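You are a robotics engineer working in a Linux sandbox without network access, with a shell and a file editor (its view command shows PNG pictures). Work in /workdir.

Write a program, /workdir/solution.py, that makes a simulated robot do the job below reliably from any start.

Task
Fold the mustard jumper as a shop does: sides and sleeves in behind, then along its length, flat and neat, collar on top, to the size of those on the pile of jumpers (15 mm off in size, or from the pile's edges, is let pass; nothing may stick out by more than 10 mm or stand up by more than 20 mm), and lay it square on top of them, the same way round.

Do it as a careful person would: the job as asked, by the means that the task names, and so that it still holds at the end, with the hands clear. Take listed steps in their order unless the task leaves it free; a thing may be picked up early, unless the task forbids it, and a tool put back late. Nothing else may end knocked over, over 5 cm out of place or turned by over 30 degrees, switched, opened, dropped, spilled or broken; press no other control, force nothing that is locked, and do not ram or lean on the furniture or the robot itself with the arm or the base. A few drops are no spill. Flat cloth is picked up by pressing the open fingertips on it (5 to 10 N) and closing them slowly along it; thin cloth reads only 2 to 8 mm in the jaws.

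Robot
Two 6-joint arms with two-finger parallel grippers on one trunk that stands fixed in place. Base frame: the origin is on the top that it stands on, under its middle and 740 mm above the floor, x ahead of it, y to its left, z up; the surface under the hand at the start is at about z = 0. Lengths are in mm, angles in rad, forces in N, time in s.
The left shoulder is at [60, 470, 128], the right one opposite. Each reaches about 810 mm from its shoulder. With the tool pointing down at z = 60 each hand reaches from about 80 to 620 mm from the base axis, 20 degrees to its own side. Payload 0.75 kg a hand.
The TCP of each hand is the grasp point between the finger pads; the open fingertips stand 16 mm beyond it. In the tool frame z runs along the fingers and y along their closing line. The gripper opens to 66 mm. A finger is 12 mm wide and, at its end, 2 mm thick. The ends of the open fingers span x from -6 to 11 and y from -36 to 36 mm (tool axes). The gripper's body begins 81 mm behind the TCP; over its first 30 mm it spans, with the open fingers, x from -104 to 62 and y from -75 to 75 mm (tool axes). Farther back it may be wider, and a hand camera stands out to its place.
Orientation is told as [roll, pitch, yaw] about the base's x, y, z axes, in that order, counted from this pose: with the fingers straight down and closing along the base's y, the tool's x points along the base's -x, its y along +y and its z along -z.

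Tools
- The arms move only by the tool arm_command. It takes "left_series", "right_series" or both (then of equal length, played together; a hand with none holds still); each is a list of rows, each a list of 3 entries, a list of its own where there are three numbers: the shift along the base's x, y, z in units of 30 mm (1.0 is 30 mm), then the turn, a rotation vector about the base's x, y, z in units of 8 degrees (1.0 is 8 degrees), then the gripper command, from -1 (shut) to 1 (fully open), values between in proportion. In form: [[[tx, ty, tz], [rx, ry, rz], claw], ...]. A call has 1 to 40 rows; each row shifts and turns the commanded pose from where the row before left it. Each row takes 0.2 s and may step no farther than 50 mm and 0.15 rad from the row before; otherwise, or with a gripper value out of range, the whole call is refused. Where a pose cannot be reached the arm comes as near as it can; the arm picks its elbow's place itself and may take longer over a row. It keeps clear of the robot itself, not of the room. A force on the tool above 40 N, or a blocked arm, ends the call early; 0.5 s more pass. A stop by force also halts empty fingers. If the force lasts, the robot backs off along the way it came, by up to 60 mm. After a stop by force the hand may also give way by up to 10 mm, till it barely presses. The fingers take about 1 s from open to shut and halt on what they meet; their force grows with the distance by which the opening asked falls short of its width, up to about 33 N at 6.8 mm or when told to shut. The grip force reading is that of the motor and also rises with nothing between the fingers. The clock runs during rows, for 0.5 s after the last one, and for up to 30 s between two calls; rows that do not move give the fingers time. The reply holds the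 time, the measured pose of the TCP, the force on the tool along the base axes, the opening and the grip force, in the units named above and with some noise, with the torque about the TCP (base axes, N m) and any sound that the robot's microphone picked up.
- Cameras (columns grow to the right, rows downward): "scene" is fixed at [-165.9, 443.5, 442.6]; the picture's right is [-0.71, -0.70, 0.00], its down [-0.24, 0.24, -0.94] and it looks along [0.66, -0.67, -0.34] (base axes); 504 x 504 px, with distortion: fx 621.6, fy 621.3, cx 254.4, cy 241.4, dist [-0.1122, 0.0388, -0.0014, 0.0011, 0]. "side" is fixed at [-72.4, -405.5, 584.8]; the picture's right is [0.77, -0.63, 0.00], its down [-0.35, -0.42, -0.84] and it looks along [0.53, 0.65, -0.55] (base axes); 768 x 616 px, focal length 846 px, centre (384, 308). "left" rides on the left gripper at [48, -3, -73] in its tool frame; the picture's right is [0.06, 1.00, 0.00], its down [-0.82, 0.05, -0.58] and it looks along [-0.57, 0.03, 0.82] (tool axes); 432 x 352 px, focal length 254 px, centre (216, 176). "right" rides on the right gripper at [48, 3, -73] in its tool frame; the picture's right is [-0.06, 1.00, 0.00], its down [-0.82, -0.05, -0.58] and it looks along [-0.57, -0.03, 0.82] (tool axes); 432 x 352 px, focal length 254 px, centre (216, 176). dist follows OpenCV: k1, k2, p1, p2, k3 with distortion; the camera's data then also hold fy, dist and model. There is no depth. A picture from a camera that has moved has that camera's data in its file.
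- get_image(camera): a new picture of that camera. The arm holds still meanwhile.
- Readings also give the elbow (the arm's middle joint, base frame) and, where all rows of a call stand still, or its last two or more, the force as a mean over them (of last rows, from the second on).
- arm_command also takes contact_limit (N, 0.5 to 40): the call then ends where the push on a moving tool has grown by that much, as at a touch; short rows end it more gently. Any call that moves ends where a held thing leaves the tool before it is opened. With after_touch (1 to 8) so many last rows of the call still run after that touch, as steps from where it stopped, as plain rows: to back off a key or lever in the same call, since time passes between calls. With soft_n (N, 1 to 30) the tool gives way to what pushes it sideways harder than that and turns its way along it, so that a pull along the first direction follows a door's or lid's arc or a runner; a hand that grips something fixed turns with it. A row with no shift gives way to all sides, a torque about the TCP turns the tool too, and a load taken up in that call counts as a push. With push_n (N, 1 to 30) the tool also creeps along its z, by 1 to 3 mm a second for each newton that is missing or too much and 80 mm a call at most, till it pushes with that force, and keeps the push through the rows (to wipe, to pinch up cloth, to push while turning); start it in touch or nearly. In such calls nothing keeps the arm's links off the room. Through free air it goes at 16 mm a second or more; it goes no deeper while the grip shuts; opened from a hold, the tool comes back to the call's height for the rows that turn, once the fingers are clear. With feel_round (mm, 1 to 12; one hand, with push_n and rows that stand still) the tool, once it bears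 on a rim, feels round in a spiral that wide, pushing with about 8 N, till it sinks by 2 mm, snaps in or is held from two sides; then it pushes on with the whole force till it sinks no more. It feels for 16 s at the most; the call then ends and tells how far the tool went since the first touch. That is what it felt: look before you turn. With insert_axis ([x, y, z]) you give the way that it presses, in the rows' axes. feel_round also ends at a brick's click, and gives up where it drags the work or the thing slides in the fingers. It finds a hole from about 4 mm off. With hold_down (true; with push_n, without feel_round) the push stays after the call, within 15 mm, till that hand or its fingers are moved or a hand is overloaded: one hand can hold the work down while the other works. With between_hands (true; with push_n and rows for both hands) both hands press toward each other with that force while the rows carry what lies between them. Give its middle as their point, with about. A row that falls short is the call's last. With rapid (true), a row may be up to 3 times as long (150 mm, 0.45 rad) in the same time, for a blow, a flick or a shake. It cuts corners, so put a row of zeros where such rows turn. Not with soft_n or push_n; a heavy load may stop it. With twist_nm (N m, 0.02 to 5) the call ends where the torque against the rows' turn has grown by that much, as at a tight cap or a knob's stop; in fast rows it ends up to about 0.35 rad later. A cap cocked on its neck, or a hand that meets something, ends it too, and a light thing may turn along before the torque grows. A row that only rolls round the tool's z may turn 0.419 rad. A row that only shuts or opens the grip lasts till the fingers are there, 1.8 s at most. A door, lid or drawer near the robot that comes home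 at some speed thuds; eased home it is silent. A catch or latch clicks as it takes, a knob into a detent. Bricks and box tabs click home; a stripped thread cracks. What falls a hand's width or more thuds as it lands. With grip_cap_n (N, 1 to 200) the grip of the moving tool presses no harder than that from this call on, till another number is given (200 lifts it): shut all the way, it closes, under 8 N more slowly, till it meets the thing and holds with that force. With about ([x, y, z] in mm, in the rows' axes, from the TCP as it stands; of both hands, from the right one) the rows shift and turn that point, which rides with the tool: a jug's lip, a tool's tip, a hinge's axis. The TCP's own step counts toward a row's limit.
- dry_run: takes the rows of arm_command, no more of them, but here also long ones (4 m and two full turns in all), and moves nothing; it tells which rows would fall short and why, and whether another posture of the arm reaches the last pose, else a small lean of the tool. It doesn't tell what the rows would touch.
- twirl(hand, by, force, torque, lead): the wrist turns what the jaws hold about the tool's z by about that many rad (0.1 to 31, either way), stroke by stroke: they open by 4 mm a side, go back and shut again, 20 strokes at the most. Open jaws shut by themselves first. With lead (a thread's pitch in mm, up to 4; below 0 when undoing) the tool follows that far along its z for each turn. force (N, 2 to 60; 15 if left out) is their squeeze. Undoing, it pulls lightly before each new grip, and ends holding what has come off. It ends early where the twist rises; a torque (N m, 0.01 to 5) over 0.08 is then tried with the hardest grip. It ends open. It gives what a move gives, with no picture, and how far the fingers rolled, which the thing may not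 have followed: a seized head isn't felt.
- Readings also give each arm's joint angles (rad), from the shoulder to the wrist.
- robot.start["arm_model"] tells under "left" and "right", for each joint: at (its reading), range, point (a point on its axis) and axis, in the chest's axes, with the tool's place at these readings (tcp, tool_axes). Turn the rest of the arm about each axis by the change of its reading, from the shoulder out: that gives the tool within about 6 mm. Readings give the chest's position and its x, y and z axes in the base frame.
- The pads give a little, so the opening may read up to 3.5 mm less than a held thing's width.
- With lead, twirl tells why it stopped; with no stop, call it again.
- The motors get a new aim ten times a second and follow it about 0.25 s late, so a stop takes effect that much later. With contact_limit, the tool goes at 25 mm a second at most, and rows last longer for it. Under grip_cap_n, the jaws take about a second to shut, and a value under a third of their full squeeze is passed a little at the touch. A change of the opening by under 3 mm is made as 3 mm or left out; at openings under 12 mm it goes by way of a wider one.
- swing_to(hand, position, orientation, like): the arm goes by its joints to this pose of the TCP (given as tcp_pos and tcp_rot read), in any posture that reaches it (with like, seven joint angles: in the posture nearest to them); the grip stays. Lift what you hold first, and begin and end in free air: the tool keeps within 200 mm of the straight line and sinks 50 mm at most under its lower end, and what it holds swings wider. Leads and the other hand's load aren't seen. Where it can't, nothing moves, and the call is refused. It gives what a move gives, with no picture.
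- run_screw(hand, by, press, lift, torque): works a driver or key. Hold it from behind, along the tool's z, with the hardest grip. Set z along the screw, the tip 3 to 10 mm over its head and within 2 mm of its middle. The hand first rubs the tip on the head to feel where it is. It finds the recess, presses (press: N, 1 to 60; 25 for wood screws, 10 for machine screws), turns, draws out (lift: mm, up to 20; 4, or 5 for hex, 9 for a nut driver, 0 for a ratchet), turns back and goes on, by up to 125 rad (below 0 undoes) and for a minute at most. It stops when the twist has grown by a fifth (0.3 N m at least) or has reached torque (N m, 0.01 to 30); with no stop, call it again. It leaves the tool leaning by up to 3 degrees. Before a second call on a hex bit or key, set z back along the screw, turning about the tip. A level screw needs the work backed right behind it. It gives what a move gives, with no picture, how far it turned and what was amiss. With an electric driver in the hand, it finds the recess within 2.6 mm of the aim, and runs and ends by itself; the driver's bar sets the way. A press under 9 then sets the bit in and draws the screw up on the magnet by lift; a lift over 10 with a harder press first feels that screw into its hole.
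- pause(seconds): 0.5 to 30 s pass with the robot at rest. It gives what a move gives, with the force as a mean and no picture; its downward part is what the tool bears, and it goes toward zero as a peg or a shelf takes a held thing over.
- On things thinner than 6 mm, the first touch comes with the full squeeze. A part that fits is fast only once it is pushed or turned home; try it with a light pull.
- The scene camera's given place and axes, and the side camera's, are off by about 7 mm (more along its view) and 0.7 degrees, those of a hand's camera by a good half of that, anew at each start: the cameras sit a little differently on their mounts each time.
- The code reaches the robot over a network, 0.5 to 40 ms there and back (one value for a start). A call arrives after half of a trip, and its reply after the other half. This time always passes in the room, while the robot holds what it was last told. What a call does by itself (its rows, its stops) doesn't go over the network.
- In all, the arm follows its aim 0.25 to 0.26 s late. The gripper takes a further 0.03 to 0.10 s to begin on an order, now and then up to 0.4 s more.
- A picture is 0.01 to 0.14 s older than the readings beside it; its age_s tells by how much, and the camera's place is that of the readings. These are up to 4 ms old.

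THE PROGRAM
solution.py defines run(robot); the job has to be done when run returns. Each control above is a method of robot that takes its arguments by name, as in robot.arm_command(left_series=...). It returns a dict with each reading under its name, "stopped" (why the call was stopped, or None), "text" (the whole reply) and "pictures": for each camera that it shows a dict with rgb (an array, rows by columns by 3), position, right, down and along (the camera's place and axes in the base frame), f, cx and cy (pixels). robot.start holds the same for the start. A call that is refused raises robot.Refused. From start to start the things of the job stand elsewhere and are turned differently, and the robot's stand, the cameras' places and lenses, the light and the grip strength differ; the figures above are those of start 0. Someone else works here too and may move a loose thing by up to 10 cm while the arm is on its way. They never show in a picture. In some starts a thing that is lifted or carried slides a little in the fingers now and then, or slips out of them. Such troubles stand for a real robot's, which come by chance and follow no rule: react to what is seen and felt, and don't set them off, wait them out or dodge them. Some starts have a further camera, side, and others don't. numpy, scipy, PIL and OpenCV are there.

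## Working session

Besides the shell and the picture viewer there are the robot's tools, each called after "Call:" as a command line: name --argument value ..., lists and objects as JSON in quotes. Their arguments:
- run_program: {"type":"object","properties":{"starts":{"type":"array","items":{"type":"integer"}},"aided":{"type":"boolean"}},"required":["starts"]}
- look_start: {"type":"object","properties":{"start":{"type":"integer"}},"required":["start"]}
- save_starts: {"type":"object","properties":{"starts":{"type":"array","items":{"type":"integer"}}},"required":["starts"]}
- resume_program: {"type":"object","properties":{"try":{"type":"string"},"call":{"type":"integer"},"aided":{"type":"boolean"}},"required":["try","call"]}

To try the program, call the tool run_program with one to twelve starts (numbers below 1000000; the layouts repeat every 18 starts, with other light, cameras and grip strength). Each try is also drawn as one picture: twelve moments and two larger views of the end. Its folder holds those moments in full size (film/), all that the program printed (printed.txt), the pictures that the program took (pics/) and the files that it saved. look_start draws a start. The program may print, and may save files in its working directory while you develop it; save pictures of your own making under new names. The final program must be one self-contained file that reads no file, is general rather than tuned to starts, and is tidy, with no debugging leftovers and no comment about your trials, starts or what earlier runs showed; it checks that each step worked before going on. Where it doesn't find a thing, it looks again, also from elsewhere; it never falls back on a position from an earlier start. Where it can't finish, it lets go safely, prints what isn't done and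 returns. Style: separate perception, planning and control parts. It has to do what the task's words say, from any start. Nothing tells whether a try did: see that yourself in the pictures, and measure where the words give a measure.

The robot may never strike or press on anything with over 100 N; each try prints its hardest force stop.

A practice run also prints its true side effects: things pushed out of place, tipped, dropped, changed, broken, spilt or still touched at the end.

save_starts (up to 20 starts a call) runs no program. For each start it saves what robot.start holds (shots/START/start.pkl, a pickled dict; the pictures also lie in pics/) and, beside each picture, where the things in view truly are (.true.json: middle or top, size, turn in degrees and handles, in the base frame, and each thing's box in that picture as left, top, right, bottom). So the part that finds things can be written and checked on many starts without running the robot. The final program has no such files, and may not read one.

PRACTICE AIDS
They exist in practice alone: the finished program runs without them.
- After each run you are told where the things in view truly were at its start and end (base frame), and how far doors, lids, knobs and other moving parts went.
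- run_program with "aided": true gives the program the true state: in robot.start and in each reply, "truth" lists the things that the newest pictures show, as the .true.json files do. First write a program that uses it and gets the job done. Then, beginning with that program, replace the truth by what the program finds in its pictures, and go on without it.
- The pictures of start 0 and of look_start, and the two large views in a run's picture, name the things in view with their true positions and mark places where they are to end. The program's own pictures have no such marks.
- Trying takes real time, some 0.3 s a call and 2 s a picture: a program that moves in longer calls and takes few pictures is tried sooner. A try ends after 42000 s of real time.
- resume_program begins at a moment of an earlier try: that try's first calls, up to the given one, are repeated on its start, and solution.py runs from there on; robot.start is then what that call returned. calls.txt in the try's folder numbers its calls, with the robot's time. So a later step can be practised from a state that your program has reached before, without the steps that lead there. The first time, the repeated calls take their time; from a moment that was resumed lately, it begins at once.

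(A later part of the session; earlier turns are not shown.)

```bash
cd /workdir/dev; cat src/a_base.py
```

```text
"""Fold the mustard jumper as a shop does and lay it square on the pile.

The jumper lies face down. Its sleeves and sides are folded in, then the hem goes over the
collar. The packet is turned round, hung from its fold by both hands and draped on the pile,
which brings the collar on top. Only one arm reaches the pile's place, so the pile is slid
nearer for that and pushed back afterwards.

Lengths are in mm, forces in N, and angles in degrees except for joints and rotation vectors.
"""
from dataclasses import dataclass, replace

import cv2
import numpy as np
from scipy.ndimage import map_coordinates
from scipy.optimize import least_squares
from scipy.spatial.transform import Rotation

HANDS = ("left", "right")
SIDE = {"left": 1, "right": -1}
HAND_ON = {1: "left", -1: "right"}


class Setback(Exception):
    """A move went wrong in a way that a new look and another try may mend."""


class Unfinished(Exception):
    """The job cannot be taken any further."""


# ---------------------------------------------------------------------------------------------
# Geometry
# ---------------------------------------------------------------------------------------------

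def direction(heading):
    return np.array([np.cos(np.radians(heading)), np.sin(np.radians(heading))])


def bearing(vector):
    return np.degrees(np.arctan2(vector[1], vector[0]))


def wrapped(angle, period=360):
    return (angle + period / 2) % period - period / 2


def unit(vector):
    return np.asarray(vector, float) / np.linalg.norm(vector)


def rotation(vector):
    angle = np.linalg.norm(vector)
    if angle < 1e-12:
        return np.eye(3)
    x, y, z = np.asarray(vector) / angle
    cross = np.array([[0, -z, y], [z, 0, -x], [-y, x, 0]])
    return np.eye(3) + np.sin(angle) * cross + (1 - np.cos(angle)) * cross @ cross


def turn_between(start, end):
    return Rotation.from_matrix(end @ start.T).as_rotvec()


def densified(corners, step):
    edges = zip(corners, np.roll(corners, -1, axis=0))
    return np.vstack([np.linspace(a, b, int(np.linalg.norm(b - a) / step) + 1, endpoint=False)
                      for a, b in edges])


@dataclass(frozen=True)
class Frame:
    """A place on the table; u runs along its heading and v to the left of that."""
    x: float
    y: float
    heading: float

    @property
    def origin(self):
        return np.array([self.x, self.y])

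    @property
    def axes(self):
        return np.array([direction(self.heading), direction(self.heading + 90)])

    def world(self, uv):
        return self.origin + np.asarray(uv) @ self.axes

    def local(self, xy):
        return (np.asarray(xy) - self.origin) @ self.axes.T

    def moved(self, u=0.0, v=0.0, turn=0.0):
        return Frame(*self.world([u, v]), self.heading + turn)

    def toward(self, goal, share):
        return Frame(*(self.origin + share * (goal.origin - self.origin)),
                     self.heading + share * (goal.heading - self.heading))

    def is_near(self, other, distance, angle):
        return (np.linalg.norm(other.origin - self.origin) <= distance
                and abs(other.heading - self.heading) <= angle)

    def pose(self, uv, z, turn=0.0, pitch=0.0, roll=0.0):
        return pose(self.world(uv), z, self.heading + turn, pitch, roll)


@dataclass(frozen=True)
class Box:
    """A rectangle round the origin of a frame, at the height of its outline."""
    frame: Frame
    length: float
    width: float
    height: float

    def distance(self, xy):
        beyond = np.abs(self.frame.local(xy)) - [self.length / 2, self.width / 2]
        return beyond.max(axis=-1)


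class Shape:
    """A closed outline, with the signed distance to it (negative inside)."""
    MARGIN = 160

    def __init__(self, points):
        self.points = np.asarray(points, float)
        self.corner = np.floor(self.points.min(axis=0)) - self.MARGIN
        size = (self.points.max(axis=0) + self.MARGIN - self.corner).astype(int)
        inside = np.zeros(size, np.uint8)
        polygon = np.round((self.points - self.corner)[:, ::-1] * 16).astype(np.int32)
        cv2.fillPoly(inside, [polygon], 1, shift=4)
        self.centroid = self.corner + np.argwhere(inside).mean(axis=0)
        field = (cv2.distanceTransform(1 - inside, cv2.DIST_L2, cv2.DIST_MASK_PRECISE)
                 - cv2.distanceTransform(inside, cv2.DIST_L2, cv2.DIST_MASK_PRECISE))
        self.field = cv2.GaussianBlur(field, (0, 0), 1.0).astype(float)

    def distance(self, xy):
        cells = np.moveaxis(np.asarray(xy) - self.corner, -1, 0)
        return map_coordinates(self.field, cells, order=1, mode="nearest")

    def across(self, frame, u):
        """The lowest and highest v of the outline at this u."""
        return self._span(frame.local(self.points), u)

    def along(self, frame, v):
        """The lowest and highest u of the outline at this v."""
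        return self._span(frame.local(self.points)[:, ::-1], v)

    @staticmethod
    def _span(points, at):
        cut = points[np.abs(points[:, 0] - at) < 4, 1]
        if len(cut) == 0:
            raise Setback("the jumper's outline is not as expected")
        return np.array([cut.min(), cut.max()])


# ---------------------------------------------------------------------------------------------
# Arm model
# ---------------------------------------------------------------------------------------------

FINGERS_DOWN = np.diag([-1.0, 1.0, -1.0])
FINGERTIPS = np.array([2.5, 0.0, 16.0])     # from the TCP, in tool axes
CAMERA_TO_TIPS = np.array([-45.5, 0.0, 89.0])
WRIST_TO_TIPS = 216
UPPER_ARM, FOREARM = 306, 300
EASY_REACH = 575                            # shoulder to wrist
FULL_OPENING = 66
MOVING_JOINTS = [0, 1, 3, 4, 5, 6]
SAGGING_JOINTS = [1, 2, 4]
# Likely size of an arm's errors: joint offsets, sag under load, the camera's shift and turn.
ERROR_SIZES = np.array([0.04] * 6 + [0.004] * 3 + [4.0] * 3 + [0.01] * 3)


def pose(xy, z, heading, pitch=0.0, roll=0.0):
    """A wish for the fingertips. The hand's camera looks toward the heading; pitch points
    the fingers that way and roll to the left of it."""
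    return np.array([xy[0], xy[1], z, heading, pitch, roll], float)


def raised(wish, z):
    return np.r_[wish[:2], z, wish[3:]]


def tool_axes(heading, pitch, roll):
    return Rotation.from_euler("ZXY", [heading, roll, -pitch], degrees=True).as_matrix() \
        @ FINGERS_DOWN


class Arm:
    """Kinematics of one arm, with the errors that lie between its readings and the truth."""

    def __init__(self, start, hand):
        model, chest = start["arm_model"][hand], np.array(start["chest position"])
        self.hand = hand
        self.rest = np.array(model["at"])[MOVING_JOINTS]
        self.limits = np.array(model["range"])[MOVING_JOINTS]
        self.pivots = np.array(model["point"])[MOVING_JOINTS] + chest
        self.hinges = np.array([unit(model["axis"][j]) for j in MOVING_JOINTS])
        self.rest_tcp = np.array(model["tcp"]) + chest
        self.rest_axes = Rotation.from_matrix(np.array(model["tool_axes"]).T).as_matrix()
        self.shoulder = self.pivots[1]
        self.errors = np.zeros(len(ERROR_SIZES))
        self.read(start)

    def read(self, reply):
        self.joints = np.array(reply[self.hand + "_joint angles"])[MOVING_JOINTS]
        self.read_tcp = np.array(reply[self.hand + "_tcp_pos"])
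        turn = Rotation.from_euler("xyz", reply[self.hand + "_tcp_rot"])
        self.read_axes = turn.as_matrix() @ FINGERS_DOWN
        self.gap = reply[self.hand + "_finger_gap"]
        self.support = reply[self.hand + "_force"][2]
        self.correct(self.errors)

    def correct(self, errors):
        self.errors = errors
        tcp, self.axes = self.truly(self.read_tcp, self.read_axes, self.joints, errors)
        self.tips = tcp + self.axes @ FINGERTIPS

    def chain(self, joints):
        """TCP, tool axes, and each joint's pivot and hinge."""
        turn, shift, pivots, hinges = np.eye(3), np.zeros(3), [], []
        for hinge, pivot, angle in zip(self.hinges, self.pivots, joints - self.rest):
            pivots.append(turn @ pivot + shift)
            hinges.append(turn @ hinge)
            step = rotation(hinge * angle)
            shift = turn @ (pivot - step @ pivot) + shift
            turn = turn @ step
        return turn @ self.rest_tcp + shift, turn @ self.rest_axes, np.array(pivots), \
            np.array(hinges)

    def offsets(self, joints, errors):
        """True joint angles less the read ones."""
        tcp, axes, pivots, hinges = self.chain(joints)
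        masses = np.array([(pivots[1] + pivots[2]) / 2, (pivots[2] + pivots[4]) / 2,
                           tcp + axes @ [10, 0, -110]])
        weights = np.array([8.0, 8.0, 9.0])
        offsets = errors[:6].copy()
        for first, joint in enumerate(SAGGING_JOINTS):
            lever = weights[first:] @ (masses[first:] - pivots[joint]) / 1000
            offsets[joint] += errors[6 + first] * (hinges[joint] @ [-lever[1], lever[0], 0])
        return offsets

    def truly(self, position, axes, joints, errors):
        """Where something on the hand truly is, given where it is read to be."""
        read_tcp, read_axes = self.chain(joints)[:2]
        true_tcp, true_axes = self.chain(joints + self.offsets(joints, errors))[:2]
        turn = true_axes @ read_axes.T
        return true_tcp + turn @ (position - read_tcp), turn @ axes

    def command_for(self, tips, axes, joints):
        """The TCP, axes and joints to ask for so that the fingertips truly get there."""
        tcp = tips - axes @ FINGERTIPS
        joints = joints + self.offsets(joints, self.errors)
        for _ in range(60):
            now, now_axes, pivots, hinges = self.chain(joints)
            miss = np.r_[tcp - now, 200 * turn_between(now_axes, axes)]
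            if np.linalg.norm(miss) < 0.2:
                break
            jacobian = np.vstack([np.cross(hinges, now - pivots).T, 200 * hinges.T])
            step = np.linalg.solve(jacobian.T @ jacobian + 100 * np.eye(6), jacobian.T @ miss)
            joints = np.clip(joints + step * min(1, 0.3 / np.abs(step).max()), *self.limits.T)
        joints = joints - self.offsets(joints, self.errors)
        return *self.chain(joints)[:2], joints

    def stretch(self, wish):
        """Distance from the shoulder to the wrist."""
        wrist = wish[:3] - WRIST_TO_TIPS * tool_axes(*wish[3:])[:, 2]
        return np.linalg.norm(wrist - self.shoulder)

    def leaned(self, wish):
        """The tool axes nearest to the wish that are in reach and clear the table."""
        pitch, roll = np.meshgrid(wish[4] + np.arange(-45, 56), wish[5] + np.arange(-55, 56))
        a, b = np.radians(pitch), np.radians(roll)
        fingers = np.stack([np.sin(a), np.cos(a) * np.sin(b), -np.cos(a) * np.cos(b)], -1)
        fingers = fingers @ rotation([0, 0, np.radians(wish[3])]).T
        wrist = wish[:3] - WRIST_TO_TIPS * fingers - self.shoulder
        stretch = np.linalg.norm(wrist, axis=-1)
        radius = np.linalg.norm(wrist[..., :2], axis=-1)
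        elbow = (stretch ** 2 + FOREARM ** 2 - UPPER_ARM ** 2) / (2 * FOREARM * stretch)
        slope = np.arctan2(wrist[..., 2], radius) - np.arccos(np.clip(elbow, -1, 1))
        outward = (wrist[..., :2] * fingers[..., :2]).sum(-1) / radius
        bend = np.arccos(np.clip(np.cos(slope) * outward + np.sin(slope) * fingers[..., 2], -1, 1))
        body = (max(wish[2], 0) - 75 * np.abs(np.sin(b))
                + (97 * np.cos(a) + np.minimum(104 * np.sin(a), -62 * np.sin(a))) * np.cos(b))
        breaches = ((stretch - EASY_REACH) / 4, (bend - 2.05) / 0.02, (170 - radius) / 10,
                    (14 - body) / 3)
        cost = ((pitch - wish[4]) / 35) ** 2 + ((roll - wish[5]) / 15) ** 2 \
            + sum(np.maximum(0, breach) ** 2 for breach in breaches)
        best = np.unravel_index(cost.argmin(), cost.shape)
        return tool_axes(wish[3], pitch[best], roll[best])
```

```bash
cd /workdir/dev; cat src/d_control.py src/e_job.py
```

```text
# ---------------------------------------------------------------------------------------------
# Control
# ---------------------------------------------------------------------------------------------

ROW_SHIFT, ROW_TURN, ROWS_PER_CALL = 49, 0.147, 40
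SHIFT_UNIT, TURN_UNIT = 30, np.radians(8)
CLEAR_HEIGHT = 130
HOVER = 75
EMPTY_GAP = 0.9


class Hands:
    """Moves the true fingertips of both arms."""

    def __init__(self, robot):
        self.robot = robot
        self.arms = {hand: Arm(robot.start, hand) for hand in HANDS}
        self.opening = dict.fromkeys(HANDS, FULL_OPENING)
        self.aim, self.command, self.trim = {}, {}, {}
        for hand in HANDS:
            self.take_stock(hand)

    def take_stock(self, hand):
        """Aim and command start afresh from where the hand is."""
        arm = self.arms[hand]
        heading, roll, pitch = Rotation.from_matrix(arm.axes @ FINGERS_DOWN).as_euler("ZXY", True)
        known = self.aim[hand][3] if hand in self.aim else 0
        self.aim[hand] = pose(arm.tips, arm.tips[2], known + wrapped(heading - known), -pitch, roll)
        self.command[hand] = (arm.read_tcp, arm.read_axes)
        self.trim[hand] = np.zeros(6)

    def look(self, hand):
        return View(self.robot.get_image(camera=hand)["pictures"][hand], self.arms[hand])

    def move(self, ways, step=45, opening=None, hold=0):
        """The hands pass their waypoints together."""
        ways = {hand: np.vstack([self.aim[hand], way]) for hand, way in ways.items()}
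        legs = np.diff(np.array(list(ways.values())), axis=1)
        counts = np.maximum(np.linalg.norm(legs[..., :3], axis=-1) / step,
                            np.linalg.norm(legs[..., 3:], axis=-1) / 8).max(axis=0)
        counts = np.maximum(np.ceil(counts - 1e-6), 1).astype(int)
        stations = np.concatenate([leg + np.arange(1, n + 1) / n for leg, n in enumerate(counts)])
        stations = np.r_[stations, [stations[-1]] * hold]
        commands = {}
        for hand, way in ways.items():
            wishes = np.array([np.interp(stations, range(len(way)), part) for part in way.T]).T
            commands[hand] = self._commands(hand, wishes)
            self.aim[hand] = way[-1]
            if opening is not None:
                self.opening[hand] = opening
        self._play(commands)

    def _commands(self, hand, wishes):
        arm, trim = self.arms[hand], self.trim[hand]
        joints, commands = arm.joints, []
        for wish in wishes:
            tcp, axes, joints = arm.command_for(wish[:3], arm.leaned(wish), joints)
            commands.append((tcp + trim[:3], rotation(trim[3:]) @ axes))
        return commands

    def _play(self, commands):
        rows = []
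        for targets in zip(*commands.values()):
            steps = {hand: (tcp - self.command[hand][0], turn_between(self.command[hand][1], axes))
                     for hand, (tcp, axes) in zip(commands, targets)}
            parts = int(max(max(np.linalg.norm(shift) / ROW_SHIFT, np.linalg.norm(turn) / ROW_TURN)
                            for shift, turn in steps.values())) + 1
            row = {}
            for hand, (shift, turn) in steps.items():
                if np.linalg.norm(shift) < 0.3 and np.linalg.norm(turn) < 0.002:
                    shift, turn = np.zeros(3), np.zeros(3)
                tcp, axes = self.command[hand]
                self.command[hand] = (tcp + shift, rotation(turn) @ axes)
                row[hand] = [(shift / parts / SHIFT_UNIT).tolist(),
                             (turn / parts / TURN_UNIT).tolist(),
                             2 * self.opening[hand] / FULL_OPENING - 1]
            rows += [row] * parts
        for first in range(0, len(rows), ROWS_PER_CALL):
            self._send({hand + "_series": [row[hand] for row in rows[first:first + ROWS_PER_CALL]]
                        for hand in commands})
        if any(np.linalg.norm(self.command[h][0] - self.arms[h].read_tcp) > 45 for h in commands):
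            self._give_up("a hand fell short of its aim")

    def _send(self, series):
        try:
            reply = self.robot.arm_command(**series)
        except self.robot.Refused as refusal:
            self._give_up(f"a move was refused: {refusal}")
        for arm in self.arms.values():
            arm.read(reply)
        if reply["stopped"]:
            self._give_up(f"a move was stopped: {reply['stopped']}")

    def _give_up(self, reason):
        for hand in HANDS:
            self.take_stock(hand)
        raise Setback(reason)

    def travel(self, goals, hold=0):
        """Up into free air, clear of each other, and to the goals with open fingers."""
        def free(wishes):
            return {hand: raised(wish, max(wish[2], CLEAR_HEIGHT)) for hand, wish in wishes.items()}

        here = {hand: self.aim[hand] for hand in goals}
        stops = [here]
        for stop in (free(here), uncrossed(free(here)), uncrossed(free(goals)), free(goals), goals):
            if any(np.any(stop[hand] != stops[-1][hand]) for hand in goals):
                stops.append(stop)
        self.move({hand: [stop[hand] for stop in stops[1:] or stops] for hand in goals},
                  opening=FULL_OPENING, hold=hold)

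    def grip(self, hands, opening):
        self.move({hand: self.aim[hand] for hand in hands}, opening=opening)

    def settle(self, hands):
        """Trim away the soft joints' miss over the table."""
        for _ in range(3):
            late = {}
            for hand in hands:
                arm, aim = self.arms[hand], self.aim[hand]
                axes = arm.leaned(aim)
                turn = turn_between(arm.axes, axes)
                if np.linalg.norm((aim[:3] - arm.tips)[:2]) > 1.5 or np.linalg.norm(turn) > 0.03:
                    shift = (aim[:3] - arm.tips + (arm.axes - axes) @ FINGERTIPS) * [1, 1, 0]
                    limit = np.repeat([15, 0.06], 3)
                    self.trim[hand] = np.clip(self.trim[hand] + np.r_[shift, 0.7 * turn],
                                              -limit, limit)
                    late[hand] = aim
            if not late:
                return
            self.move(late)

    def level(self, heights):
        """Bring the fingertips to these heights, whatever the joints give."""
        for _ in range(3):
            misses = {hand: z - self.arms[hand].tips[2] for hand, z in heights.items()}
            late = {hand: raised(self.aim[hand], self.aim[hand][2] + np.clip(miss, -10, 10))
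                    for hand, miss in misses.items() if abs(miss) > 2.5}
            if not late:
                return
            self.move(late)

    def press(self, goals, force, opening):
        """From above the goals, the fingertips come down till they press with this force."""
        self.move({hand: raised(goal, goal[2] + 14) for hand, goal in goals.items()}, step=22,
                  opening=opening)
        self.settle(goals)
        free = {hand: self.arms[hand].support for hand in goals}
        self.move({hand: raised(goal, goal[2] + 1) for hand, goal in goals.items()}, step=7)
        while True:
            lower = {}
            for hand, goal in goals.items():
                arm, aim = self.arms[hand], self.aim[hand]
                if (arm.support - free[hand] < force and arm.tips[2] - aim[2] < 14 + force
                        and aim[2] > goal[2] - 35):
                    step = np.interp(np.linalg.norm(arm.tips - arm.shoulder), [380, 600], [2.5, 6])
                    lower[hand] = raised(aim, aim[2] - step)
            if not lower:
                return
            self.move(lower)

    def holding(self, hands):
        return all(self.arms[hand].gap > EMPTY_GAP for hand in hands)

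    def carry(self, plan, force):
        """Pinch the cloth, take it along the ways and let go; after a mishap, put it back."""
        self.press({hand: way[0] for hand, way in plan.ways.items()}, force, plan.opening)
        self.grip(plan.ways, 0)
        self.grip(plan.ways, 0)
        if not self.holding(plan.ways):
            raise Setback("the fingers missed the cloth")
        for hand, way in plan.ways.items():
            self.aim[hand] = way[0]
        try:
            self.move({hand: [*way[1:-1], raised(way[-1], way[-1][2] + 8)]
                       for hand, way in plan.ways.items()}, step=25)
            if not self.holding(plan.ways):
                raise Setback("the cloth slipped out of the fingers")
        except Setback:
            self._retrace(plan.ways)
            raise
        self.level({hand: way[-1][2] for hand, way in plan.ways.items()})
        self.let_go(plan.ways, plan.release, plan.withdraw)

    def _retrace(self, ways):
        if any(self.holding([hand]) for hand in ways):
            misses = sum(np.linalg.norm(way[:, :3] - self.arms[hand].tips, axis=1)
                         for hand, way in ways.items())
            self.move({hand: way[misses.argmin()::-1] for hand, way in ways.items()}, step=25)

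    def let_go(self, hands, opening=30, withdraw=(0, 0, 18)):
        self.grip(hands, opening)
        away = np.array([[*withdraw, 0, 0, 0], [*withdraw[:2], 65, 0, 0, 0]])
        self.move({hand: self.aim[hand] + away for hand in hands}, step=17)

    def drag(self, ways, force):
        """Press on something with open fingertips and slide it along the ways."""
        self.press({hand: way[0] for hand, way in ways.items()}, force, FULL_OPENING)
        self.move({hand: [raised(wish, self.aim[hand][2]) for wish in way[1:]]
                   for hand, way in ways.items()}, step=18)
        self.move({hand: raised(way[-1], way[-1][2] + 60) for hand, way in ways.items()}, step=20)

    def shove(self, hand, way):
        """Push along the way with the open fingertips just clear of the table."""
        arm = self.arms[hand]
        self.travel({hand: raised(way[0], CLEAR_HEIGHT + 40)})
        self.press({hand: way[0]}, 4, FULL_OPENING)
        level = z = arm.tips[2] + 2
        for first in range(1, len(way) - 1, 3):
            self.move({hand: [raised(wish, z) for wish in way[first:-1][:3]]}, step=16)
            z -= np.clip(0.7 * (arm.tips[2] - level), -3, 4)
        self.move({hand: [raised(way[-1], level + 10), raised(way[-1], CLEAR_HEIGHT + 40)]}, step=25)


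# ---------------------------------------------------------------------------------------------
# The job
# ---------------------------------------------------------------------------------------------

TRIES = 4
PINCH_FORCE, DRAG_FORCE, PILE_FORCE = 6, 5, 14
PACKET_HEIGHT = 12
PILE_GUESSES = ((390, 520), (390, 340), (300, 620), (470, 600))


class Job:
    def __init__(self, robot):
        self.hands = Hands(robot)
        self.frame = None           # the jumper's: at the neck, later in the packet's middle
        self.shape = None           # its outline, as long as nothing has touched it
        self.sleeves_out = [1, -1]
        self.open_sides = [1, -1]
        self.packet = None
        self.pile = self.pile_hue = self.pile_top = self.size = None
        self.home = None            # where the pile stood, once it has been moved
        self.loaded = False
        self.flaws = []

    def steps(self):
        return [("find the jumper", self.calibrate),
                ("measure the pile", self.measure_pile),
                ("fold the left sleeve", lambda: self.fold_sleeve(1)),
                ("fold the right sleeve", lambda: self.fold_sleeve(-1)),
                ("fold the first side", self.fold_side),
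                ("fold the second side", self.fold_side),
                ("fold it along its length", self.fold_length),
                ("turn the packet", self.turn_packet),
                ("bring the pile nearer", self.fetch_pile),
                ("lay the packet on the pile", self.lay_on_pile),
                ("square it on the pile", self.square_on_pile)]

    def persist(self, step):
        """Run a step; after a setback, let go, look afresh and run it again."""
        for tries_left in reversed(range(TRIES)):
            try:
                return step()
            except Setback as setback:
                self.shape = None
                self.free_hands()
                if not tries_left:
                    raise Unfinished(str(setback)) from None

    def free_hands(self):
        for _ in range(TRIES):
            low = [hand for hand in HANDS if self.hands.aim[hand][2] < CLEAR_HEIGHT
                   or self.hands.opening[hand] < FULL_OPENING]
            try:
                if low:
                    self.hands.let_go(low, FULL_OPENING)
                return
            except Setback:
                continue

    # Looking

    def survey(self, centre, half_widths, stagger, z):
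        """The jumper's whole outline; if need be, look again from elsewhere."""
        for wider in (0, 50, 130):
            self.hands.travel({hand: survey_pose(arm, centre, half_widths[SIDE[hand]] + wider,
                                                 stagger)
                               for hand, arm in self.hands.arms.items()}, hold=1)
            shape, seen = mustard_shape([self.hands.look(hand) for hand in HANDS], centre.origin, z)
            if seen > 0.9:
                return shape
            if shape:
                centre = Frame(*shape.centroid, centre.heading)
        raise Setback("the jumper is not wholly in view")

    def look_at_jumper(self):
        if self.shape:
            return
        half_widths = {side: 330 if side in self.sleeves_out else 170 if side in self.open_sides
                       else 130 for side in (1, -1)}
        shape = self.survey(self.frame.moved(180), half_widths, 70, 4 if self.open_sides else 8)
        if self.open_sides:
            self.frame, miss = align(shape, landmarks(self.open_sides), self.frame)
            if miss > 12:
                raise Setback("the jumper does not lie flat")
        else:
            strip = fit_box(lambda z: shape.points, Box(self.frame, 0, 0, 0)).frame
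            self.frame = strip.moved(shape.along(strip, 0)[1] - BODY_LENGTH)
        self.shape = shape

    def look_at_packet(self):
        if not self.shape:
            upright = replace(self.frame, heading=0)
            self.shape = self.survey(upright, {1: 130, -1: 130}, 25, PACKET_HEIGHT)
            self.packet = fit_box(lambda z: self.shape.points, Box(self.frame, 0, 0, 0))
            self.frame = self.packet.frame

    def look_down(self, frame, z, offsets, half_size=135):
        views = []
        for wish in overhead_poses(self.hands.arms["left"], frame, z, offsets, half_size):
            self.hands.travel({"left": wish}, hold=1)
            views.append(self.hands.look("left"))
        return views

    def find_pile(self):
        for place in PILE_GUESSES:
            view, = self.look_down(Frame(*place, 0), 450, [-40], 200)
            centre, hue = pile_patch(view, 60)
            if centre is not None:
                self.pile_hue = hue
                box = top_box([view], [view.of_hue(hue)], Box(Frame(*centre, 0), 0, 0, 60))
                if box:
                    return box
        raise Setback("the pile is not in view")

    def look_at_pile(self, offsets=(0,)):
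        """The top of the pile, seen from right above it."""
        guess = self.pile or self.find_pile()
        for _ in range(3):
            views = self.look_down(guess.frame, guess.height + 315, offsets)
            masks = [view.mustard if self.loaded else view.of_hue(self.pile_hue) for view in views]
            box = top_box(views, masks, guess)
            if box and box.frame.is_near(guess.frame, 35, 45) and min(box.length, box.width) > 120:
                return box, views
            if not box and self.loaded:
                break
            guess = replace(guess, frame=(box or self.find_pile()).frame)
        raise Setback("the top of the pile is not in view")

    def approach(self, ways, mask_of, shape, z):
        """Hover over the ways' starts and make sure that the thing is still there."""
        self.hands.travel({hand: raised(way[0], way[0][2] + HOVER) for hand, way in ways.items()},
                          hold=1)
        for hand, way in ways.items():
            view = self.hands.look(hand)
            if mismatch(view, mask_of(view), shape, z, way[0][:2]) > 0.1:
                raise Setback("the work is no longer where it was seen")

    # Handling

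    def stand_aside(self, hand, middle_y):
        self.hands.travel({hand: aside_pose(hand, middle_y)})

    def carry(self, plan):
        self.approach(plan.ways, lambda view: view.mustard, self.shape, 8)
        self.shape = None
        self.hands.carry(plan, PINCH_FORCE)

    def drag(self, ways, goal):
        self.approach(ways, lambda view: view.mustard, self.shape, 8)
        self.shape = None
        self.hands.drag(ways, DRAG_FORCE)
        self.frame = goal

    def bring_to(self, goal, y_tolerance):
        for _ in range(3):
            self.look_at_jumper()
            if (abs(self.frame.x - goal.x) < 28 and abs(self.frame.y - goal.y) < y_tolerance
                    and abs(self.frame.heading - goal.heading) < 7):
                return
            self.drag(*pull(self.shape, self.frame, goal))
        self.look_at_jumper()

    # Steps

    def calibrate(self):
        """Find the flat jumper, and learn the arms' errors from its known outline."""
        for centre in (Frame(350, -40, 0), Frame(260, -40, 0), Frame(430, -100, 0)):
            self.hands.travel({hand: survey_pose(arm, centre, 310, 60)
                               for hand, arm in self.hands.arms.items()}, hold=1)
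            views = [self.hands.look(hand) for hand in HANDS]
            shape, _ = mustard_shape(views, centre.origin, FLAT_HEIGHT, carve=False)
            if shape:
                break
        else:
            raise Setback("no mustard jumper is in view")
        frame, _ = align(shape, CUT.points, Frame(*(shape.centroid - CUT.centroid), 0))
        for goals in calibration_poses(frame.world((180, 0))):
            self.hands.travel(goals, hold=1)
            views += [self.hands.look(hand) for hand in HANDS]
        errors, self.frame = calibrate(self.hands.arms, views, frame)
        for hand, arm in self.hands.arms.items():
            arm.correct(errors[hand])

    def measure_pile(self):
        self.pile = None
        self.pile, views = self.look_at_pile((-100, 25))
        if collar_turn(views[-1], self.pile) != 0:
            raise Setback("the pile's collar does not face the robot")
        self.size = np.array([self.pile.length, self.pile.width]) + PILE_RIM
        self.pile_top = self.pile.height + 13

    def fold_sleeve(self, side):
        self.look_at_jumper()
        if overhang(self.shape, self.frame, side) > FOLDED_SLEEVE_REACH:
            self.stand_aside(HAND_ON[-side], self.frame.y)
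            self.carry(sleeve_fold(self.shape, self.frame, side))
            self.look_at_jumper()
        if overhang(self.shape, self.frame, side) > FOLDED_SLEEVE_REACH:
            raise Setback("the sleeve still lies out")
        self.sleeves_out.remove(side)

    def fold_side(self):
        """The side that lies nearer to the middle of the table goes first."""
        self.look_at_jumper()
        side = min(self.open_sides, key=lambda side: side * (self.frame.y - 8))
        self.bring_to(Frame(WORK_X, -side * 35, 0), 28)
        width = self.size[1] - STRIP_SPREAD

        def crease_at(u):
            if -side in self.open_sides:
                return width / 2
            return width + (side * self.shape.across(self.frame, u)).min()

        self.carry(side_fold(self.shape, self.frame, side, crease_at))
        self.open_sides.remove(side)
        try:
            self.persist(self.look_at_jumper)
            if np.ptp(self.shape.across(self.frame, 250)) > 265 - 50 * (not self.open_sides):
                raise Setback("the side did not stay folded")
        except Setback:
            self.open_sides.append(side)
            raise

    def fold_length(self):
        self.bring_to(Frame(WORK_X, 0, 0), 60)
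        neck = self.frame
        self.carry(length_fold(self.shape, neck, self.size[0]))
        self.frame = neck.moved(85, turn=-180)
        self.persist(self.look_at_packet)
        if self.packet.length > 0.75 * BODY_LENGTH:
            self.frame = neck
            raise Setback("the hem did not stay on the collar")

    def turn_packet(self):
        goal = Frame(*PARKING, loading_place(self.pile.frame).heading - 10)
        for _ in range(4):
            self.look_at_packet()
            if self.frame.is_near(goal, 40, 22):
                return
            self.drag(*turning_stroke(self.frame, goal))
        raise Setback("the packet does not follow the hands")

    def fetch_pile(self):
        self.stand_aside("right", 0)
        for _ in range(3):
            self.pile, _ = self.look_at_pile()
            start = self.pile.frame
            goal = loading_place(self.home or start)
            if start.is_near(goal, 25, 12):
                return
            ways = gliding(start, goal, {"left": ((0, 0), 0, 0)}, self.pile_top)
            self.approach(ways, lambda view: view.of_hue(self.pile_hue), self.pile,
                          self.pile.height)
            self.home = self.home or start
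            self.hands.drag(ways, PILE_FORCE)
            self.pile = replace(self.pile, frame=goal)
        raise Setback("the pile does not follow the hand")

    def lay_on_pile(self):
        self.shape = None
        self.fetch_pile()
        self.turn_packet()
        self.carry(transfer(self.shape, self.packet, self.pile.frame, self.pile_top))
        self.loaded = True

    def square_on_pile(self):
        self.stand_aside("right", 100)
        below = self.pile.frame
        self.pile = replace(self.pile, height=self.pile_top + 15)
        for _ in range(3):
            laid, _ = self.look_at_pile((-100, 25))
            if laid.frame.is_near(below, 7, 4):
                return
            ways = gliding(laid.frame, below, side_by_side(0, 0, 55), self.pile_top + 28)
            self.hands.travel({hand: raised(way[0], way[0][2] + HOVER)
                               for hand, way in ways.items()})
            self.hands.drag(ways, 3)
            self.stand_aside("right", 100)
        self.flaws.append("the jumper may not lie square on the pile")

    def return_pile(self):
        self.stand_aside("right", 0)
        for _ in range(5):
            self.pile = replace(self.pile, frame=self.look_at_pile()[0].frame)
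            if self.pile.frame.is_near(self.home, 25, 15):
                return
            way, reached = pile_push(self.pile.frame, self.home, self.size[1] / 2 + 16)
            self.hands.shove("left", way)
            self.pile = replace(self.pile, frame=reached)
        raise Setback("the pile does not go back to its place")

    def clear_hands(self):
        self.hands.travel({hand: aside_pose(hand, 0) for hand in HANDS})

    def run(self):
        steps = self.steps()
        for index, (name, step) in enumerate(steps):
            if not self.attempt(name, step):
                self.flaws += [f"not begun: {later}" for later, _ in steps[index + 1:]]
                break
        if self.home:
            self.attempt("put the pile back", self.return_pile)
        self.attempt("clear the hands", self.clear_hands)
        print("\n".join(self.flaws) or "The jumper lies folded on the pile.")

    def attempt(self, name, step):
        try:
            self.persist(step)
        except Unfinished as reason:
            self.flaws.append(f"could not {name}: {reason}")
            return False
        return True


def run(robot):
    Job(robot).run()
```

```bash
cd /workdir/dev; python3 summ.py 024; cat wrap.py; cat sheet.py; cat summ.py
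```

```text
6 sleL:25 g2.4 sleR:28 g2.7 sid1:36 g6.0/2.7 sid2:32 g2.4/2.1 lenh:43 g2.4/3.3 177x169 turn:40 layy:40 g6.6/8.1 sque:126>118 187x169
9 sleL:19 g2.6 sleR:28 g2.1 sid1:33 g7.3/2.1 sid2:28 g2.3/3.6 lenh:51 g3.4/3.1 170x178 turn:42 layy:42 g11.4/9.9 sque:123>115 187x175
15 sleL:22 g2.0 sleR:23 g3.0 sid1:28 g2.6/4.6 sid2:28 g2.6/5.9 lenh:51 g4.0/4.3 171x178 turn:45 layy:45 g12.2/6.9 sque:114>111 177x187
24 sleL:24 g2.2 sleR:30 g2.4 sid1:28 g2.2/1.5 sid2:30 g0.0/2.0 [the fingers missed the clo] [a hand fell short of its a] ['could not fold the second side: the fingers missed the cloth']
27 sleL:19 g2.0 sleR:27 g2.8 sid1:30 g2.0/2.2 sid2:27 g2.5/0.0 [the fingers missed the clo] [a move was stopped: stoppe] ['could not fold the second side: a move was stopped: stopped in row 9 (left hand): the held thing left the tool; the commanded pose is now the measured one']
33 sleL:18 g1.9 [a hand fell short of its a] sleR:20 g2.5 sid1:30 g2.9/2.9 sid2:29 g2.5/1.9 lenh:44 g3.3/2.9 170x174 turn:38 layy:38 g10.2/10.0 sque:117>114 179x170
42 sleL:18 g2.4 sleR:26 g2.4 sid1:29 g2.6/2.6 sid2:28 g2.2/2.0 lenh:45 g2.7/3.9 170x173 turn:41 layy:41 g11.1/7.7 sque:126>122 186x175
45 sleL:22 g2.4 sleR:22 g2.9 sid1:30 g2.9/2.8 sid2:27 g3.3/2.4 lenh:46 g3.9/5.0 174x175 turn:42 layy:42 g9.3/11.3 sque:119>114 185x181
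51 sleL:25 g1.9 [a hand fell short of its a] sleR:30 g2.3 sid1:34 g2.5/2.7 sid2:34 g2.7/3.6 lenh:43 g3.4/3.4 169x177 turn:39 layy:39 g8.0/6.9 sque:120>116 174x173
60 sleL:20 g2.0 [a hand fell short of its a] sleR:26 g2.3 sid1:30 g3.2/2.3 sid2:30 g2.3/2.3 lenh:46 g3.8/2.9 172x173 turn:47 layy:47 g9.3/10.1 sque:137>121 181x167
63 sleL:22 g1.9 sleR:25 g2.7 sid1:35 g4.3/3.2 sid2:31 g2.7/3.8 lenh:48 g3.0/4.6 169x173 turn:43 layy:43 g7.8/11.1 sque:122>115 189x181
69 sleL:23 g2.3 [a hand fell short of its a] sleR:30 g2.6 sid1:45 g2.9/0.0 [the fingers missed the clo] sid2:40 g2.9/3.6 [the work is no longer wher] lenh:53 g2.9/2.7 174x179 turn:45 layy:45 g6.0/6.9 sque:120>120 174x187
"""Development wrapper: logging, snapshots and checkpoints round fold.Job."""
import os,sys,time,pickle,traceback,shutil,numpy as np
import fold as F
np.set_printoptions(linewidth=220,suppress=True,precision=1)
S=dict(n=0,calls=0,t=0,truth=None,snap=True,step='')
def log(*a): print(*a,file=S['log'],flush=True)
def fr(f): return f'({f.x:.0f},{f.y:.0f},{f.heading:.1f})'
def bx(b): return f'{fr(b.frame)} {b.length:.0f}x{b.width:.0f} h{b.height:.0f}'
class Proxy:
    def __init__(s,robot): s.r=robot; s.start=robot.start; s.Refused=robot.Refused
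    def arm_command(s,**k):
        S['calls']+=1; r=s.r.arm_command(**k); S['t']=r['t']
        for l in r['text'].split('\n'):
            if l and not l.startswith(('t:','left_','right_','chest','left joints','right joints','stopped in','stops so far','truth')): log('   TEXT',l[:200])
        return r
    def get_image(s,camera):
        S['calls']+=1; r=s.r.get_image(camera=camera); S['truth']=r.get('truth'); S['pic']=r['pictures'][camera]; return r
def dump(tag,**d):
    if S['snap']: pickle.dump(dict(d,truth=S['truth']),open(f"{S['n']:03d}_{tag}.pkl",'wb')); S['n']+=1
def snap(robot,tag,cams=('side',)):
    if not S['snap']: return
    for c in cams:
        if c not in S['cams']: c='scene'
        robot.get_image(camera=c); dump(f'{tag}_{c}',pic=S['pic'])
def truth():
    o=[]
    for t in S['truth'] or []:
        if 'must' in t['name']: o.append(f"M neck{np.int_(t['neck']).tolist()} c{np.int_(t['centre']).tolist()} top{t['top_z']:.0f}")
        elif 'folded' in t['name']: o.append(f"{t['name'][7]}({t['centre'][0]:.0f},{t['centre'][1]:.0f},{t['yaw']-90:.0f})")
    return ' T:'+' '.join(o) if o else ''
def after(obj,name,fn):
    old=getattr(obj,name)
    def new(*a,**k):
        r=old(*a,**k); fn(r,*a,**k); return r
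    setattr(obj,name,new)
def state(H,hs): return ' '.join(f"|{h[0]} {np.int_(a.tips).tolist()} e{np.round(a.tips-H.aim[h][:3]).astype(int).tolist()} F{a.support:.0f} g{a.gap:.1f}" for h in hs for a in [H.arms[h]])
def patch():
    if S.get('patched'): return
    S['patched']=1
    def looked(v,H,hand):
        p=dict(S['pic']); p.update(position=v.position,right=v.axes[:,0],down=v.axes[:,1],along=v.axes[:,2]); S['last']=S.get('last',[])[-1:]+[p]
        dump(f"{S['step']}_{hand}",pic=p,raw=S['pic'],arm=pickle.dumps(v.arm))
    after(F.Hands,'look',looked)
    after(F.Hands,'press',lambda r,H,g,*a:log('  press',state(H,g)))
    after(F.Hands,'holding',lambda r,H,hs:log('  hold',state(H,hs)))
    after(F.Hands,'shove',lambda r,H,h,w:log('  shoved',w[1].round().tolist(),w[-2].round().tolist()))
    def moved(r,H,ways,step=45,**k):
        if step in(16,18): log('   slid',state(H,ways))
        if step==25 and S['step'] in S.get('snaplaid',()) and H.opening[next(iter(ways))]==0: snap(H.robot,S['step']+'_laid')
    after(F.Hands,'move',moved)
    after(F,'mismatch',lambda r,*a:log(f'  mismatch {r:.3f}') if r>.01 else 0)
    after(F,'calibrate',lambda r,*a:log('  cal',fr(r[1]),*[f"{np.degrees(e[:9])} {e[9:12]}" for e in r[0].values()],truth()))
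    after(F,'mustard_shape',lambda r,*a,**k:(log(f'  seen {r[1]:.2f}') if r[1]<.95 else 0))
    after(F,'align',lambda r,*a:log(f'  align {fr(r[0])} miss {r[1]:.1f}',truth()))
    after(F,'top_box',lambda r,*a:log('  top',r and bx(r),truth()))
    after(F.Job,'survey',lambda r,J,c,hw,st,z:dump(f"{S['step']}_map",pics=S['last'],shape=r.points,z=z))
    def spans(J,us,vs,f):
        def t(fn,x):
            try: return np.round(fn(f,x)).astype(int).tolist()
            except F.Setback: return [0,0]
        log('  across',*[t(J.shape.across,u) for u in us],'along',*[t(J.shape.along,v) for v in vs])
    def lj(r,J):
        if J.shape is not S.get('shape') and len(J.open_sides)<2: log('  frame',fr(J.frame),truth() if not J.open_sides else ''); spans(J,(45,80,130,200,280,345),(-50,0,50),J.frame)
        S['shape']=J.shape
    after(F.Job,'look_at_jumper',lj)
    def lp(r,J):
        if J.shape is not S.get('shape'): log('  packet',bx(J.packet),truth()); spans(J,(-65,0,60),(-70,-48,0,48,70),J.frame)
        S['shape']=J.shape
    after(F.Job,'look_at_packet',lp)
    old=F.Setback.__init__
    def init(s,*a): old(s,*a); log('  SETBACK',*a)
    F.Setback.__init__=init
def variant(): return int(os.getcwd().split('start')[-1].split('_')[0])
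NAMES='cal pile sleeveL sleeveR side1 side2 length turn fetch lay square return clear'.split()
def run(robot,ck=None,until=None,snaps=True,hook=None):
    S['log']=open('log.txt','a'); S['snap']=snaps; patch(); T=time.time(); P=Proxy(robot); S['calls']=0
    if snaps: shutil.copy(F.__file__,'fold_copy.txt')
    if ck:
        J,keep=pickle.load(open(ck,'rb')); S.update(keep); J.hands.robot=P; first=NAMES.index(ck.split('ck_')[-1][:-3])
    else: J=F.Job(P); first=0; S['cams']=list(robot.start['pictures'])
    steps=J.steps()+[('return',J.return_pile),('clear',J.clear_hands)]
    try:
        for name,(text,step) in list(zip(NAMES,steps))[first:]:
            if name==until: break
            if J.flaws and J.flaws[-1].startswith('could not') and name not in('return','clear') or name=='return' and not J.home: continue
            S['step']=name; log(f"== {name} call {S['calls']} t {S['t']:.0f} real {time.time()-T:.0f}")
            if snaps:
                J.hands.robot=None; pickle.dump((J,{k:S[k] for k in('n','calls','cams')}),open(f'ck_{name}.pk','wb')); J.hands.robot=P
            if hook: hook(J,name)
            J.attempt(text,step)
            if name not in('cal','pile','fetch'): snap(P,name+'_end')
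        if until and snaps:
            log(f"== {until} call {S['calls']}"); J.hands.robot=None; pickle.dump((J,{k:S[k] for k in('n','calls','cams')}),open(f'ck_{until}.pk','wb')); J.hands.robot=P
    except Exception: log(traceback.format_exc())
    log('END',J.flaws,f"t {S['t']:.0f} real {time.time()-T:.0f}",truth())
    return J
"""sheet.py RUNS PATTERNS COLS WIDTH -> /tmp/s.png"""
import sys,glob,pickle,cv2,numpy as np,os
from util import project
runs=[]
for r in sys.argv[1].split(','): runs+=sorted(glob.glob(r if r[0]=='/' else f'/workdir/runs/{r}'+('' if 'start' in r else '_*')),key=lambda x:int(x.split('start')[-1]))
pat=sys.argv[2]; cols=int(sys.argv[3]); W=int(sys.argv[4])//cols; H=int(W*float(os.environ.get('A',.85))); ims=[]
def top(pics,lo,hi,z):
    X,Y=np.meshgrid(np.arange(hi[0],lo[0],-1.),np.arange(hi[1],lo[1],-1.),indexing='ij'); col=np.zeros(X.shape+(3,),np.uint8); best=np.full(X.shape,1e9)
    for p in pics:
        uv=np.nan_to_num(project(p,np.stack([X,Y,X*0+z],-1)),nan=-10).astype(np.float32)-.5; c=cv2.remap(p['rgb'],uv[...,0],uv[...,1],cv2.INTER_CUBIC)
        d=np.hypot(X-p['position'][0],Y-p['position'][1])+1000*(cv2.dilate((c.max(2)<45).astype(np.uint8),np.ones((9,9)))>0); k=d<best; best[k]=d[k]; col[k]=c[k]
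    col[((X.round()%50==0)&(Y.round()%6==0))|((Y.round()%50==0)&(X.round()%6==0))]=0
    return col
for run in runs:
  fs=[]
  for p in pat.split(','):
    p,_,k=p.partition('@'); g=sorted(glob.glob(f'{run}/*_{p}.pkl')); fs+=g if not k else g[int(k):][:1] or [None]
  for f in fs:
    if f is None: ims.append(np.zeros((H,W,3),np.uint8)); continue
    d=pickle.load(open(f,'rb'))
    if 'pics' in d:
        C=d['shape']; lo,hi=C.min(0)-20,C.max(0)+20; im=top(d['pics'],lo,hi,d['z']); I=(hi-C[::4]).astype(int); im[I[:,0],I[:,1]]=(0,0,255)
    else:
        im=d['pic']['rgb']
        if not os.environ.get('FULL'):
            h=cv2.cvtColor(im,cv2.COLOR_RGB2HSV); m=((h[...,0]>16)&(h[...,0]<32)&(h[...,1]>150)&(h[...,2]>70)).astype(np.uint8)
            n,l,st,_=cv2.connectedComponentsWithStats(m); k=[i for i in range(1,n) if st[i,4]>.25*st[1:,4].max()]
            if k: x,y,w,hh=cv2.boundingRect(np.isin(l,k).astype(np.uint8)); im=im[max(0,y-25):y+hh+30,max(0,x-25):x+w+25]
    k=min(W/im.shape[1],H/im.shape[0]); im=cv2.resize(im,None,fx=k,fy=k,interpolation=cv2.INTER_AREA if k<1 else cv2.INTER_CUBIC)
    c=np.zeros((H,W,3),np.uint8); c[:im.shape[0],:im.shape[1]]=im[:H,:W]
    cv2.putText(c,run.split('start')[-1]+' '+os.path.basename(f)[:-4],(2,H-4),0,.42,(255,0,255),1); ims.append(c)
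while len(ims)%cols: ims.append(np.zeros((H,W,3),np.uint8))
cv2.imwrite('/tmp/s.png',np.vstack([np.hstack(ims[i:i+cols]) for i in range(0,len(ims),cols)])[:,:,::-1])
import sys,glob,re
for run in sorted(glob.glob(f'/workdir/runs/{sys.argv[1]}_start*'),key=lambda x:int(x.split('start')[-1])):
    L=open(run+'/log.txt').read(); o=[]
    for part in L.split('== ')[1:]:
        n=part.split()[0]; t=re.findall(r'top(\d+)',part); g=[re.findall(r' g([\d.]+)',l) for l in part.split('\n') if l.startswith('  hold')]
        sb=re.findall(r'SETBACK (.*)',part); pk=re.findall(r'packet \S+ (\S+)',part); tp=re.findall(r'  top \S+ (\S+)',part)
        if n in('cal','pile','fetch','lay0','return','clear') and not sb: continue
        o.append(n[:3]+n[-1]+(':'+(t[0]+'>' if n=='square' else '')+t[-1] if t else '')+(' g'+'/'.join(g[0]) if g else '')+(' '+pk[-1] if pk and n=='length' else '')+(' '+tp[-1] if tp and n=='square' else '')+''.join(f' [{x[:26]}]' for x in dict.fromkeys(sb)))
    print(run.split('start')[-1],' '.join(o),*(re.findall(r'END (\[[^\]]+\])',L)+re.findall(r'\w*Error.*',L)))
```

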